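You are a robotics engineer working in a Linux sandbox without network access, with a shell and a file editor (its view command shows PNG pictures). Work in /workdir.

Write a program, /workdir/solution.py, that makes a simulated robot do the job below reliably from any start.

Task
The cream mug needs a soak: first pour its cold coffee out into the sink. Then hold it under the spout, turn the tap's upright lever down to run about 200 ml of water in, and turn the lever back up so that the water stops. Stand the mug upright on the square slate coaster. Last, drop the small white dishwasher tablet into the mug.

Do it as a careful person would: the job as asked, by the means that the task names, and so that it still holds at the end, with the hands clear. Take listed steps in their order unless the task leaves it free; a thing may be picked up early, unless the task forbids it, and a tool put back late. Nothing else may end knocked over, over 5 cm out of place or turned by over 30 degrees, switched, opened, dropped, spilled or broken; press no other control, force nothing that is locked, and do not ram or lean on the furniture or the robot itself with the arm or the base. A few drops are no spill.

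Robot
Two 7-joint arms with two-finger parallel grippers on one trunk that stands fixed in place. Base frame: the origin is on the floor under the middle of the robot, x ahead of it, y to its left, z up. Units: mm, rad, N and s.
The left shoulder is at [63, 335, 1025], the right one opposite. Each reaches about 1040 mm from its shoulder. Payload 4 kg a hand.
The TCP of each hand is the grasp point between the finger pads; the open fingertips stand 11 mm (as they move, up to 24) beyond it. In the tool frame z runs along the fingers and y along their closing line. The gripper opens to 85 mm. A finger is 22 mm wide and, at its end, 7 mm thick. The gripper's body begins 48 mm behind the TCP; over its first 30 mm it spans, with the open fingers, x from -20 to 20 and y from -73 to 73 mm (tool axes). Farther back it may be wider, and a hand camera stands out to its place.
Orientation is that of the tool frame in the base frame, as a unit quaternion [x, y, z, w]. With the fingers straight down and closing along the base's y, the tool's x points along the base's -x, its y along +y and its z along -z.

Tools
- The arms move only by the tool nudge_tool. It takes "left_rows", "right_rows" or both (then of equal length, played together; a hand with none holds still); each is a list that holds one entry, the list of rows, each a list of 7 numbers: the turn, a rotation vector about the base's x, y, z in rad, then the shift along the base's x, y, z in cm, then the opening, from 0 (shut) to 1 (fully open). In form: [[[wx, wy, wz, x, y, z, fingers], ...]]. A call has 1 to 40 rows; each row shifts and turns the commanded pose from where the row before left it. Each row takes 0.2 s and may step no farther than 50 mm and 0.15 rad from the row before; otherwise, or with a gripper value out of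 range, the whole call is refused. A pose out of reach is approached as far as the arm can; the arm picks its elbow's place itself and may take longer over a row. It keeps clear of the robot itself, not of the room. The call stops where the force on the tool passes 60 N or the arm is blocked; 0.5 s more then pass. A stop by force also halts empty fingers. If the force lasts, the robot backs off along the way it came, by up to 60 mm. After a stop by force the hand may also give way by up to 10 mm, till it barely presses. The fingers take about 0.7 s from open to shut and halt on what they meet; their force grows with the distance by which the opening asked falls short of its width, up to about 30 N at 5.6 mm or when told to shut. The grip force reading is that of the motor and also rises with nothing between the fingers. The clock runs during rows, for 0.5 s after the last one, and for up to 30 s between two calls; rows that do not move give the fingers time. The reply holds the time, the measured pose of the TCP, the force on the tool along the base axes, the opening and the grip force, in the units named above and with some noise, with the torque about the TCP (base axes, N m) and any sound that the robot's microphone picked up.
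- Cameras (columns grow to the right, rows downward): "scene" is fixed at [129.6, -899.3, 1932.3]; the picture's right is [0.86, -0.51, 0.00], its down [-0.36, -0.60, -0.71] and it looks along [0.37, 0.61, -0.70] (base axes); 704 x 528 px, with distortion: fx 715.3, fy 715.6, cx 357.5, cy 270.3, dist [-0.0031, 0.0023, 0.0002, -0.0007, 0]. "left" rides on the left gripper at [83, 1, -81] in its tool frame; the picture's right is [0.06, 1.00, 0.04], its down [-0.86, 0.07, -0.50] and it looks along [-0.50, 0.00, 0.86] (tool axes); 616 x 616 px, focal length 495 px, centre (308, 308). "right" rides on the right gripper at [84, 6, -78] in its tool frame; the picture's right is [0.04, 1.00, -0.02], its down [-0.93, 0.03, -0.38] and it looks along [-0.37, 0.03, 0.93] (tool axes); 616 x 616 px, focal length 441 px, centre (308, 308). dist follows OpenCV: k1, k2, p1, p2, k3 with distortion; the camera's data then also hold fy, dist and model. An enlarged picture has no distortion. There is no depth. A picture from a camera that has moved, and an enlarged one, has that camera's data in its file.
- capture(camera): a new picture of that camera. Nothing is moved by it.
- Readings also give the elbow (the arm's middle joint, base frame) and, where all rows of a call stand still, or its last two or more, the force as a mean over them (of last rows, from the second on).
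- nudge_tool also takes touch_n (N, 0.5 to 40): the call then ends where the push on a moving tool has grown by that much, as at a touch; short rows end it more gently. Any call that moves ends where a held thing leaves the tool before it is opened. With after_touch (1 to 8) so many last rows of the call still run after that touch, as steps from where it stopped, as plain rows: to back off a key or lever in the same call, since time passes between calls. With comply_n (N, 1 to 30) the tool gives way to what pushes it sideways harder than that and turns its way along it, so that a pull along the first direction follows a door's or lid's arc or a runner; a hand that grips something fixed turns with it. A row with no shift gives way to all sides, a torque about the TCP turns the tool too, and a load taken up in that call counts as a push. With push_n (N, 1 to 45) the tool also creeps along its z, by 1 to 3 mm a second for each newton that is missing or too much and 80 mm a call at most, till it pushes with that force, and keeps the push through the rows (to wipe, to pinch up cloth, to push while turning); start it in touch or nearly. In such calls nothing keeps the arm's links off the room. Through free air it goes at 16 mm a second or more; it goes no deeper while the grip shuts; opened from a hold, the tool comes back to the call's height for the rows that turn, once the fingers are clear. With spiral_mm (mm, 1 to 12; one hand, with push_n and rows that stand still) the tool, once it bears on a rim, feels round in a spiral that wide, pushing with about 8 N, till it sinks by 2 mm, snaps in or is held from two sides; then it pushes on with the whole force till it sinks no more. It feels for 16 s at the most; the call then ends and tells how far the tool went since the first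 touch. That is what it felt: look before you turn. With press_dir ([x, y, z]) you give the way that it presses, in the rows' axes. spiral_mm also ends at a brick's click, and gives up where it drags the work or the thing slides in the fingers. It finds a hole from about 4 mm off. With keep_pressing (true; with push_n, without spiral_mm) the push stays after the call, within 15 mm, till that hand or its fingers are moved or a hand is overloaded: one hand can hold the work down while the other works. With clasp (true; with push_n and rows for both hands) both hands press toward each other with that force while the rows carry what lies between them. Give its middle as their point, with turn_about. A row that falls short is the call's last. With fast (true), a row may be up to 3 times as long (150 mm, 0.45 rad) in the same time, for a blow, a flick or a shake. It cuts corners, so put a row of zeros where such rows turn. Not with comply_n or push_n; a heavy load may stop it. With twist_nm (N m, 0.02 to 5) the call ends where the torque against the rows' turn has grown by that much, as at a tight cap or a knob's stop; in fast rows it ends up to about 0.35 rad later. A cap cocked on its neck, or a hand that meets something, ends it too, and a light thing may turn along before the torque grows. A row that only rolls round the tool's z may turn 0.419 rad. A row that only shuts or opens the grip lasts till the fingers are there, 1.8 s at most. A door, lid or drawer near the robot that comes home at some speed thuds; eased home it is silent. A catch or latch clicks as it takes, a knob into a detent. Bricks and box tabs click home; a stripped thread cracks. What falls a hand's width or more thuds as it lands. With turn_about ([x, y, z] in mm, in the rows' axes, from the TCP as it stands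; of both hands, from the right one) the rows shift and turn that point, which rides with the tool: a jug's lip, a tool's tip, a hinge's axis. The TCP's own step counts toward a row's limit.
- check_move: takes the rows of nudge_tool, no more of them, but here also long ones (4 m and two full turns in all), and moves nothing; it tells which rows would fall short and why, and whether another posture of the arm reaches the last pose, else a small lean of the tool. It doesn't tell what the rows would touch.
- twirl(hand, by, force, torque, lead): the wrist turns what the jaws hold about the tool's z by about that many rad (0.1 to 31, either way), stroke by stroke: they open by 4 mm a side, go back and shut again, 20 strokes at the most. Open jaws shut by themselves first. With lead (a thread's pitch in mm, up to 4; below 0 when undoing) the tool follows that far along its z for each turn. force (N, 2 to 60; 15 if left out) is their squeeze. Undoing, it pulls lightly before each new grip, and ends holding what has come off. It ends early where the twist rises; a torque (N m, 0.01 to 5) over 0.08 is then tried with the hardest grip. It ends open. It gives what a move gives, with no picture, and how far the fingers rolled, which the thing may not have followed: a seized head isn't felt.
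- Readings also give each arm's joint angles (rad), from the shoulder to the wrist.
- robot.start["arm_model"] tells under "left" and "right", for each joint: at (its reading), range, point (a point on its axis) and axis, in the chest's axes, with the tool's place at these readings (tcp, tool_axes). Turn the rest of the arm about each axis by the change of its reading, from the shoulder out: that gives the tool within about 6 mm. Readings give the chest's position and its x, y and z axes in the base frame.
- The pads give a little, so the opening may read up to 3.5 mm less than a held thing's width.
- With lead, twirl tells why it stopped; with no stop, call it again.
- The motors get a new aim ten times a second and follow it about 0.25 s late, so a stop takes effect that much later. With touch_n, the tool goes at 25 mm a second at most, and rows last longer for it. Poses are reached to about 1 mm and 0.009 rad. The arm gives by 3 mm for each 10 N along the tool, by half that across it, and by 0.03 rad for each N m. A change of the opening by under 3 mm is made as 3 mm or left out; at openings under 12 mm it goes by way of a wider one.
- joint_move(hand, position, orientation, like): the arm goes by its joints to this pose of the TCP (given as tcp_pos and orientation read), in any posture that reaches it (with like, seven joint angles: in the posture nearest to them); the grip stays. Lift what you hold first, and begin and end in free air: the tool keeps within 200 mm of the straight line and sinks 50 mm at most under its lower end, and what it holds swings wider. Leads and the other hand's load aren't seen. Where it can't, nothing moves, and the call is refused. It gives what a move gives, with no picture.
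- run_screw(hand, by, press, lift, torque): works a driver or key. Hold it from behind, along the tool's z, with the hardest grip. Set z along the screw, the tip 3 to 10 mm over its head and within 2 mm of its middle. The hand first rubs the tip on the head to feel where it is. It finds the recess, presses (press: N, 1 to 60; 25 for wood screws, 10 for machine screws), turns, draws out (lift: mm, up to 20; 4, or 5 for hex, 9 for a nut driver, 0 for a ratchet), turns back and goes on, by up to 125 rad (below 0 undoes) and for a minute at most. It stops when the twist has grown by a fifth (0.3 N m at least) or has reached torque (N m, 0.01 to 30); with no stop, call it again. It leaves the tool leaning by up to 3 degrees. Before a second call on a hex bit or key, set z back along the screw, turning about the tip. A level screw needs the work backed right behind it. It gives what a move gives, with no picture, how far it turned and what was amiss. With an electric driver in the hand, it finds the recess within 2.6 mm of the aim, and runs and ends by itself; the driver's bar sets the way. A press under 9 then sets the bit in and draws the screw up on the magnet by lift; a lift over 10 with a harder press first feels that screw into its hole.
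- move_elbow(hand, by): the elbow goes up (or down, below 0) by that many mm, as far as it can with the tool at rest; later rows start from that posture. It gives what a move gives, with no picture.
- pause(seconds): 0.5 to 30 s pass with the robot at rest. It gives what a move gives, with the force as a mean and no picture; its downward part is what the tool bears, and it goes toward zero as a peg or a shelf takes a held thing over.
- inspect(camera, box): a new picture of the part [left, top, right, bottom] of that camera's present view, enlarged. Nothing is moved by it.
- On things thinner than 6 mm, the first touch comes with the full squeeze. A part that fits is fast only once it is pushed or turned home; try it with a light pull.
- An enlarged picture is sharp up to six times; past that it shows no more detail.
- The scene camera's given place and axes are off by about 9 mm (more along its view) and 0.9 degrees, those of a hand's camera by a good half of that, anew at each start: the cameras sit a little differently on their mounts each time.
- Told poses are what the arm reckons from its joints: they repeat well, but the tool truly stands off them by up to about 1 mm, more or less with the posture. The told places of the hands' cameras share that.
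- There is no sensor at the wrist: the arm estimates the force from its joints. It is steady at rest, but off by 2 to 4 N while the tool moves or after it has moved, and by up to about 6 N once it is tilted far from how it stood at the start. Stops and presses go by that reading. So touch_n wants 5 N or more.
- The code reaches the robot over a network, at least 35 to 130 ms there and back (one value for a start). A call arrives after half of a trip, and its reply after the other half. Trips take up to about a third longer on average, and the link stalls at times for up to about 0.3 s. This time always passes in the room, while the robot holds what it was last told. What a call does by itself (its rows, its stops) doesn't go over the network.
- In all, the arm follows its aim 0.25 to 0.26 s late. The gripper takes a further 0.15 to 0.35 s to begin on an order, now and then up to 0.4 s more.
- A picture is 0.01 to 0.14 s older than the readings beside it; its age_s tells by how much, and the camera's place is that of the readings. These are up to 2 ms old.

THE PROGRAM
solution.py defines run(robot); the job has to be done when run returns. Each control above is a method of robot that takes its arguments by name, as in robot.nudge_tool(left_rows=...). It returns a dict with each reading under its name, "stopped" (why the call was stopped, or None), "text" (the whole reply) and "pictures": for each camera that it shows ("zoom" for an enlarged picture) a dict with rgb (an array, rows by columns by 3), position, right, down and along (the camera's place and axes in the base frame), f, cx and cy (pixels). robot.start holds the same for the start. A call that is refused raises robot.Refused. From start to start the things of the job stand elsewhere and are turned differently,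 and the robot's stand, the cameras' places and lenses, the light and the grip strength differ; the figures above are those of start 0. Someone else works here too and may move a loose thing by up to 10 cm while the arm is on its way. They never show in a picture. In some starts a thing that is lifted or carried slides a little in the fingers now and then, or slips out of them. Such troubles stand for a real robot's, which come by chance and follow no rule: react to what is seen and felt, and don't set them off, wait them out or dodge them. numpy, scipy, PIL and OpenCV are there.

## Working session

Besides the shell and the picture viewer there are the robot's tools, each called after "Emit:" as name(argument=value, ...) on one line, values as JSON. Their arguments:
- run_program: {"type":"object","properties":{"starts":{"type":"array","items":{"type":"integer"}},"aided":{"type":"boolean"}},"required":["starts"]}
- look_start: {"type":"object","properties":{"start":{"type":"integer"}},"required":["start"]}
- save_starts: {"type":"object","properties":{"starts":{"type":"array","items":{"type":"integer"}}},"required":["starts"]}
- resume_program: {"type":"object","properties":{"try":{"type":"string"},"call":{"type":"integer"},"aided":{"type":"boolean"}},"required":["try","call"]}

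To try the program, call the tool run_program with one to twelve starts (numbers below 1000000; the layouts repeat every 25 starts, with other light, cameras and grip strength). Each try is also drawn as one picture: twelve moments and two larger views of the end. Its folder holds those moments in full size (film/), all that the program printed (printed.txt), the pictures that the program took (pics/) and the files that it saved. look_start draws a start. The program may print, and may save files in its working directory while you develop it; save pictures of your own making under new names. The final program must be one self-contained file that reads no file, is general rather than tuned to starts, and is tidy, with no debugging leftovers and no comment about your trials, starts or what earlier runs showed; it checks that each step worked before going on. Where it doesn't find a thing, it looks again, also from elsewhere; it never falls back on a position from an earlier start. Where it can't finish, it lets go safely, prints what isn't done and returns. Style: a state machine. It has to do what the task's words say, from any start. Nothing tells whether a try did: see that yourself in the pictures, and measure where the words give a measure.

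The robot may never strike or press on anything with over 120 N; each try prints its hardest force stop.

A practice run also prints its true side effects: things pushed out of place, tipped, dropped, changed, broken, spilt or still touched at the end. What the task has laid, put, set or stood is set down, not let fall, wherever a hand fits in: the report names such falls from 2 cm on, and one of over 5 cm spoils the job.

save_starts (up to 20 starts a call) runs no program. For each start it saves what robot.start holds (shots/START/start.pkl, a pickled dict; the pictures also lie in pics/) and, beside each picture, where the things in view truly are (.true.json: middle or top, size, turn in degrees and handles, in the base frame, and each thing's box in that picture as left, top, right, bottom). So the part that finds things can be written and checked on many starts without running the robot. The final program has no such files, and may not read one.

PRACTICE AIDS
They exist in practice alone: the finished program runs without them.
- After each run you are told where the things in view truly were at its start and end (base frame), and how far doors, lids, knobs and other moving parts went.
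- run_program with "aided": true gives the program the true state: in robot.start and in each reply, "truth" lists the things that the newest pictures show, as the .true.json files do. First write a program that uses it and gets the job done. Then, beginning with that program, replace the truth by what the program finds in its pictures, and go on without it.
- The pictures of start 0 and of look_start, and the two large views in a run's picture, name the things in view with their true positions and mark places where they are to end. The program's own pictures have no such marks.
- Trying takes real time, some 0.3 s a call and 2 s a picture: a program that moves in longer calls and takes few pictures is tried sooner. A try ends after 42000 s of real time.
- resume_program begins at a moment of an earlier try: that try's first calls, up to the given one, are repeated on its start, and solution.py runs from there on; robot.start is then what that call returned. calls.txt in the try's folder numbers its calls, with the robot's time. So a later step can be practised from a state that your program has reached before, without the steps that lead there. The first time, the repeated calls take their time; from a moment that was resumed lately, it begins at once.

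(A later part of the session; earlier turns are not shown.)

View /workdir/dev/m.png

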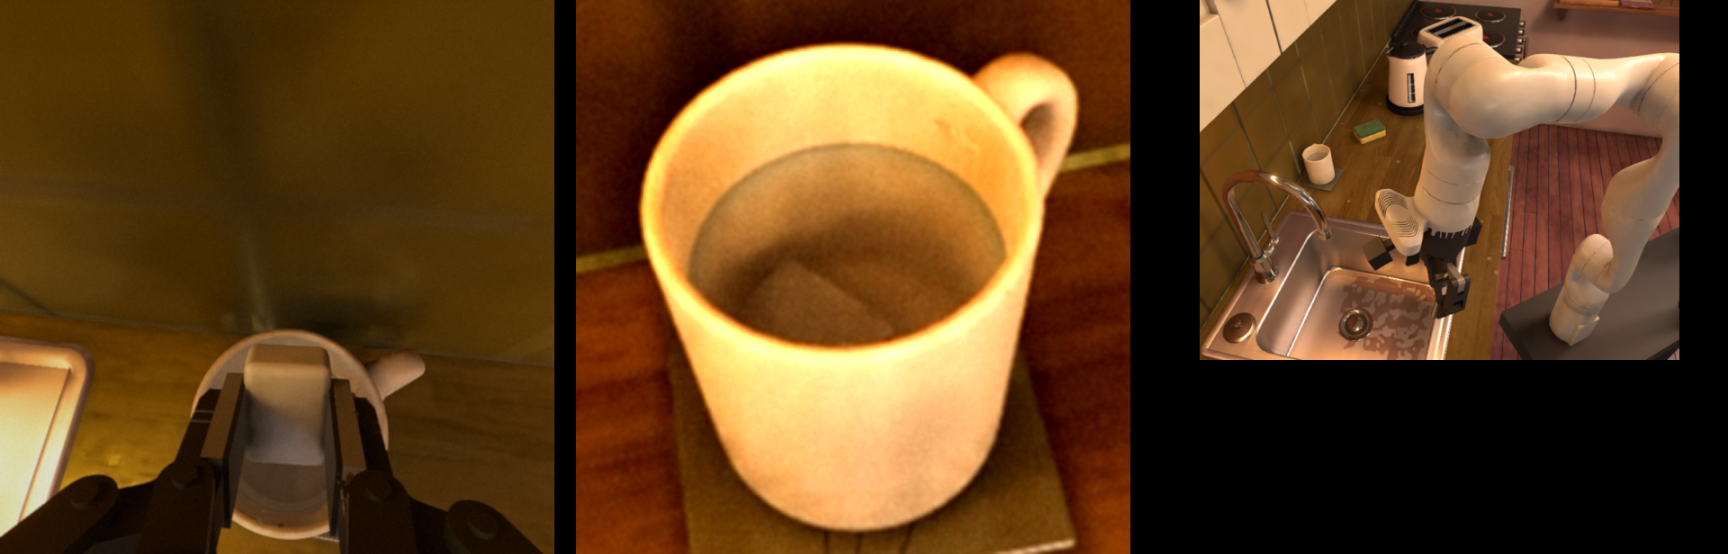

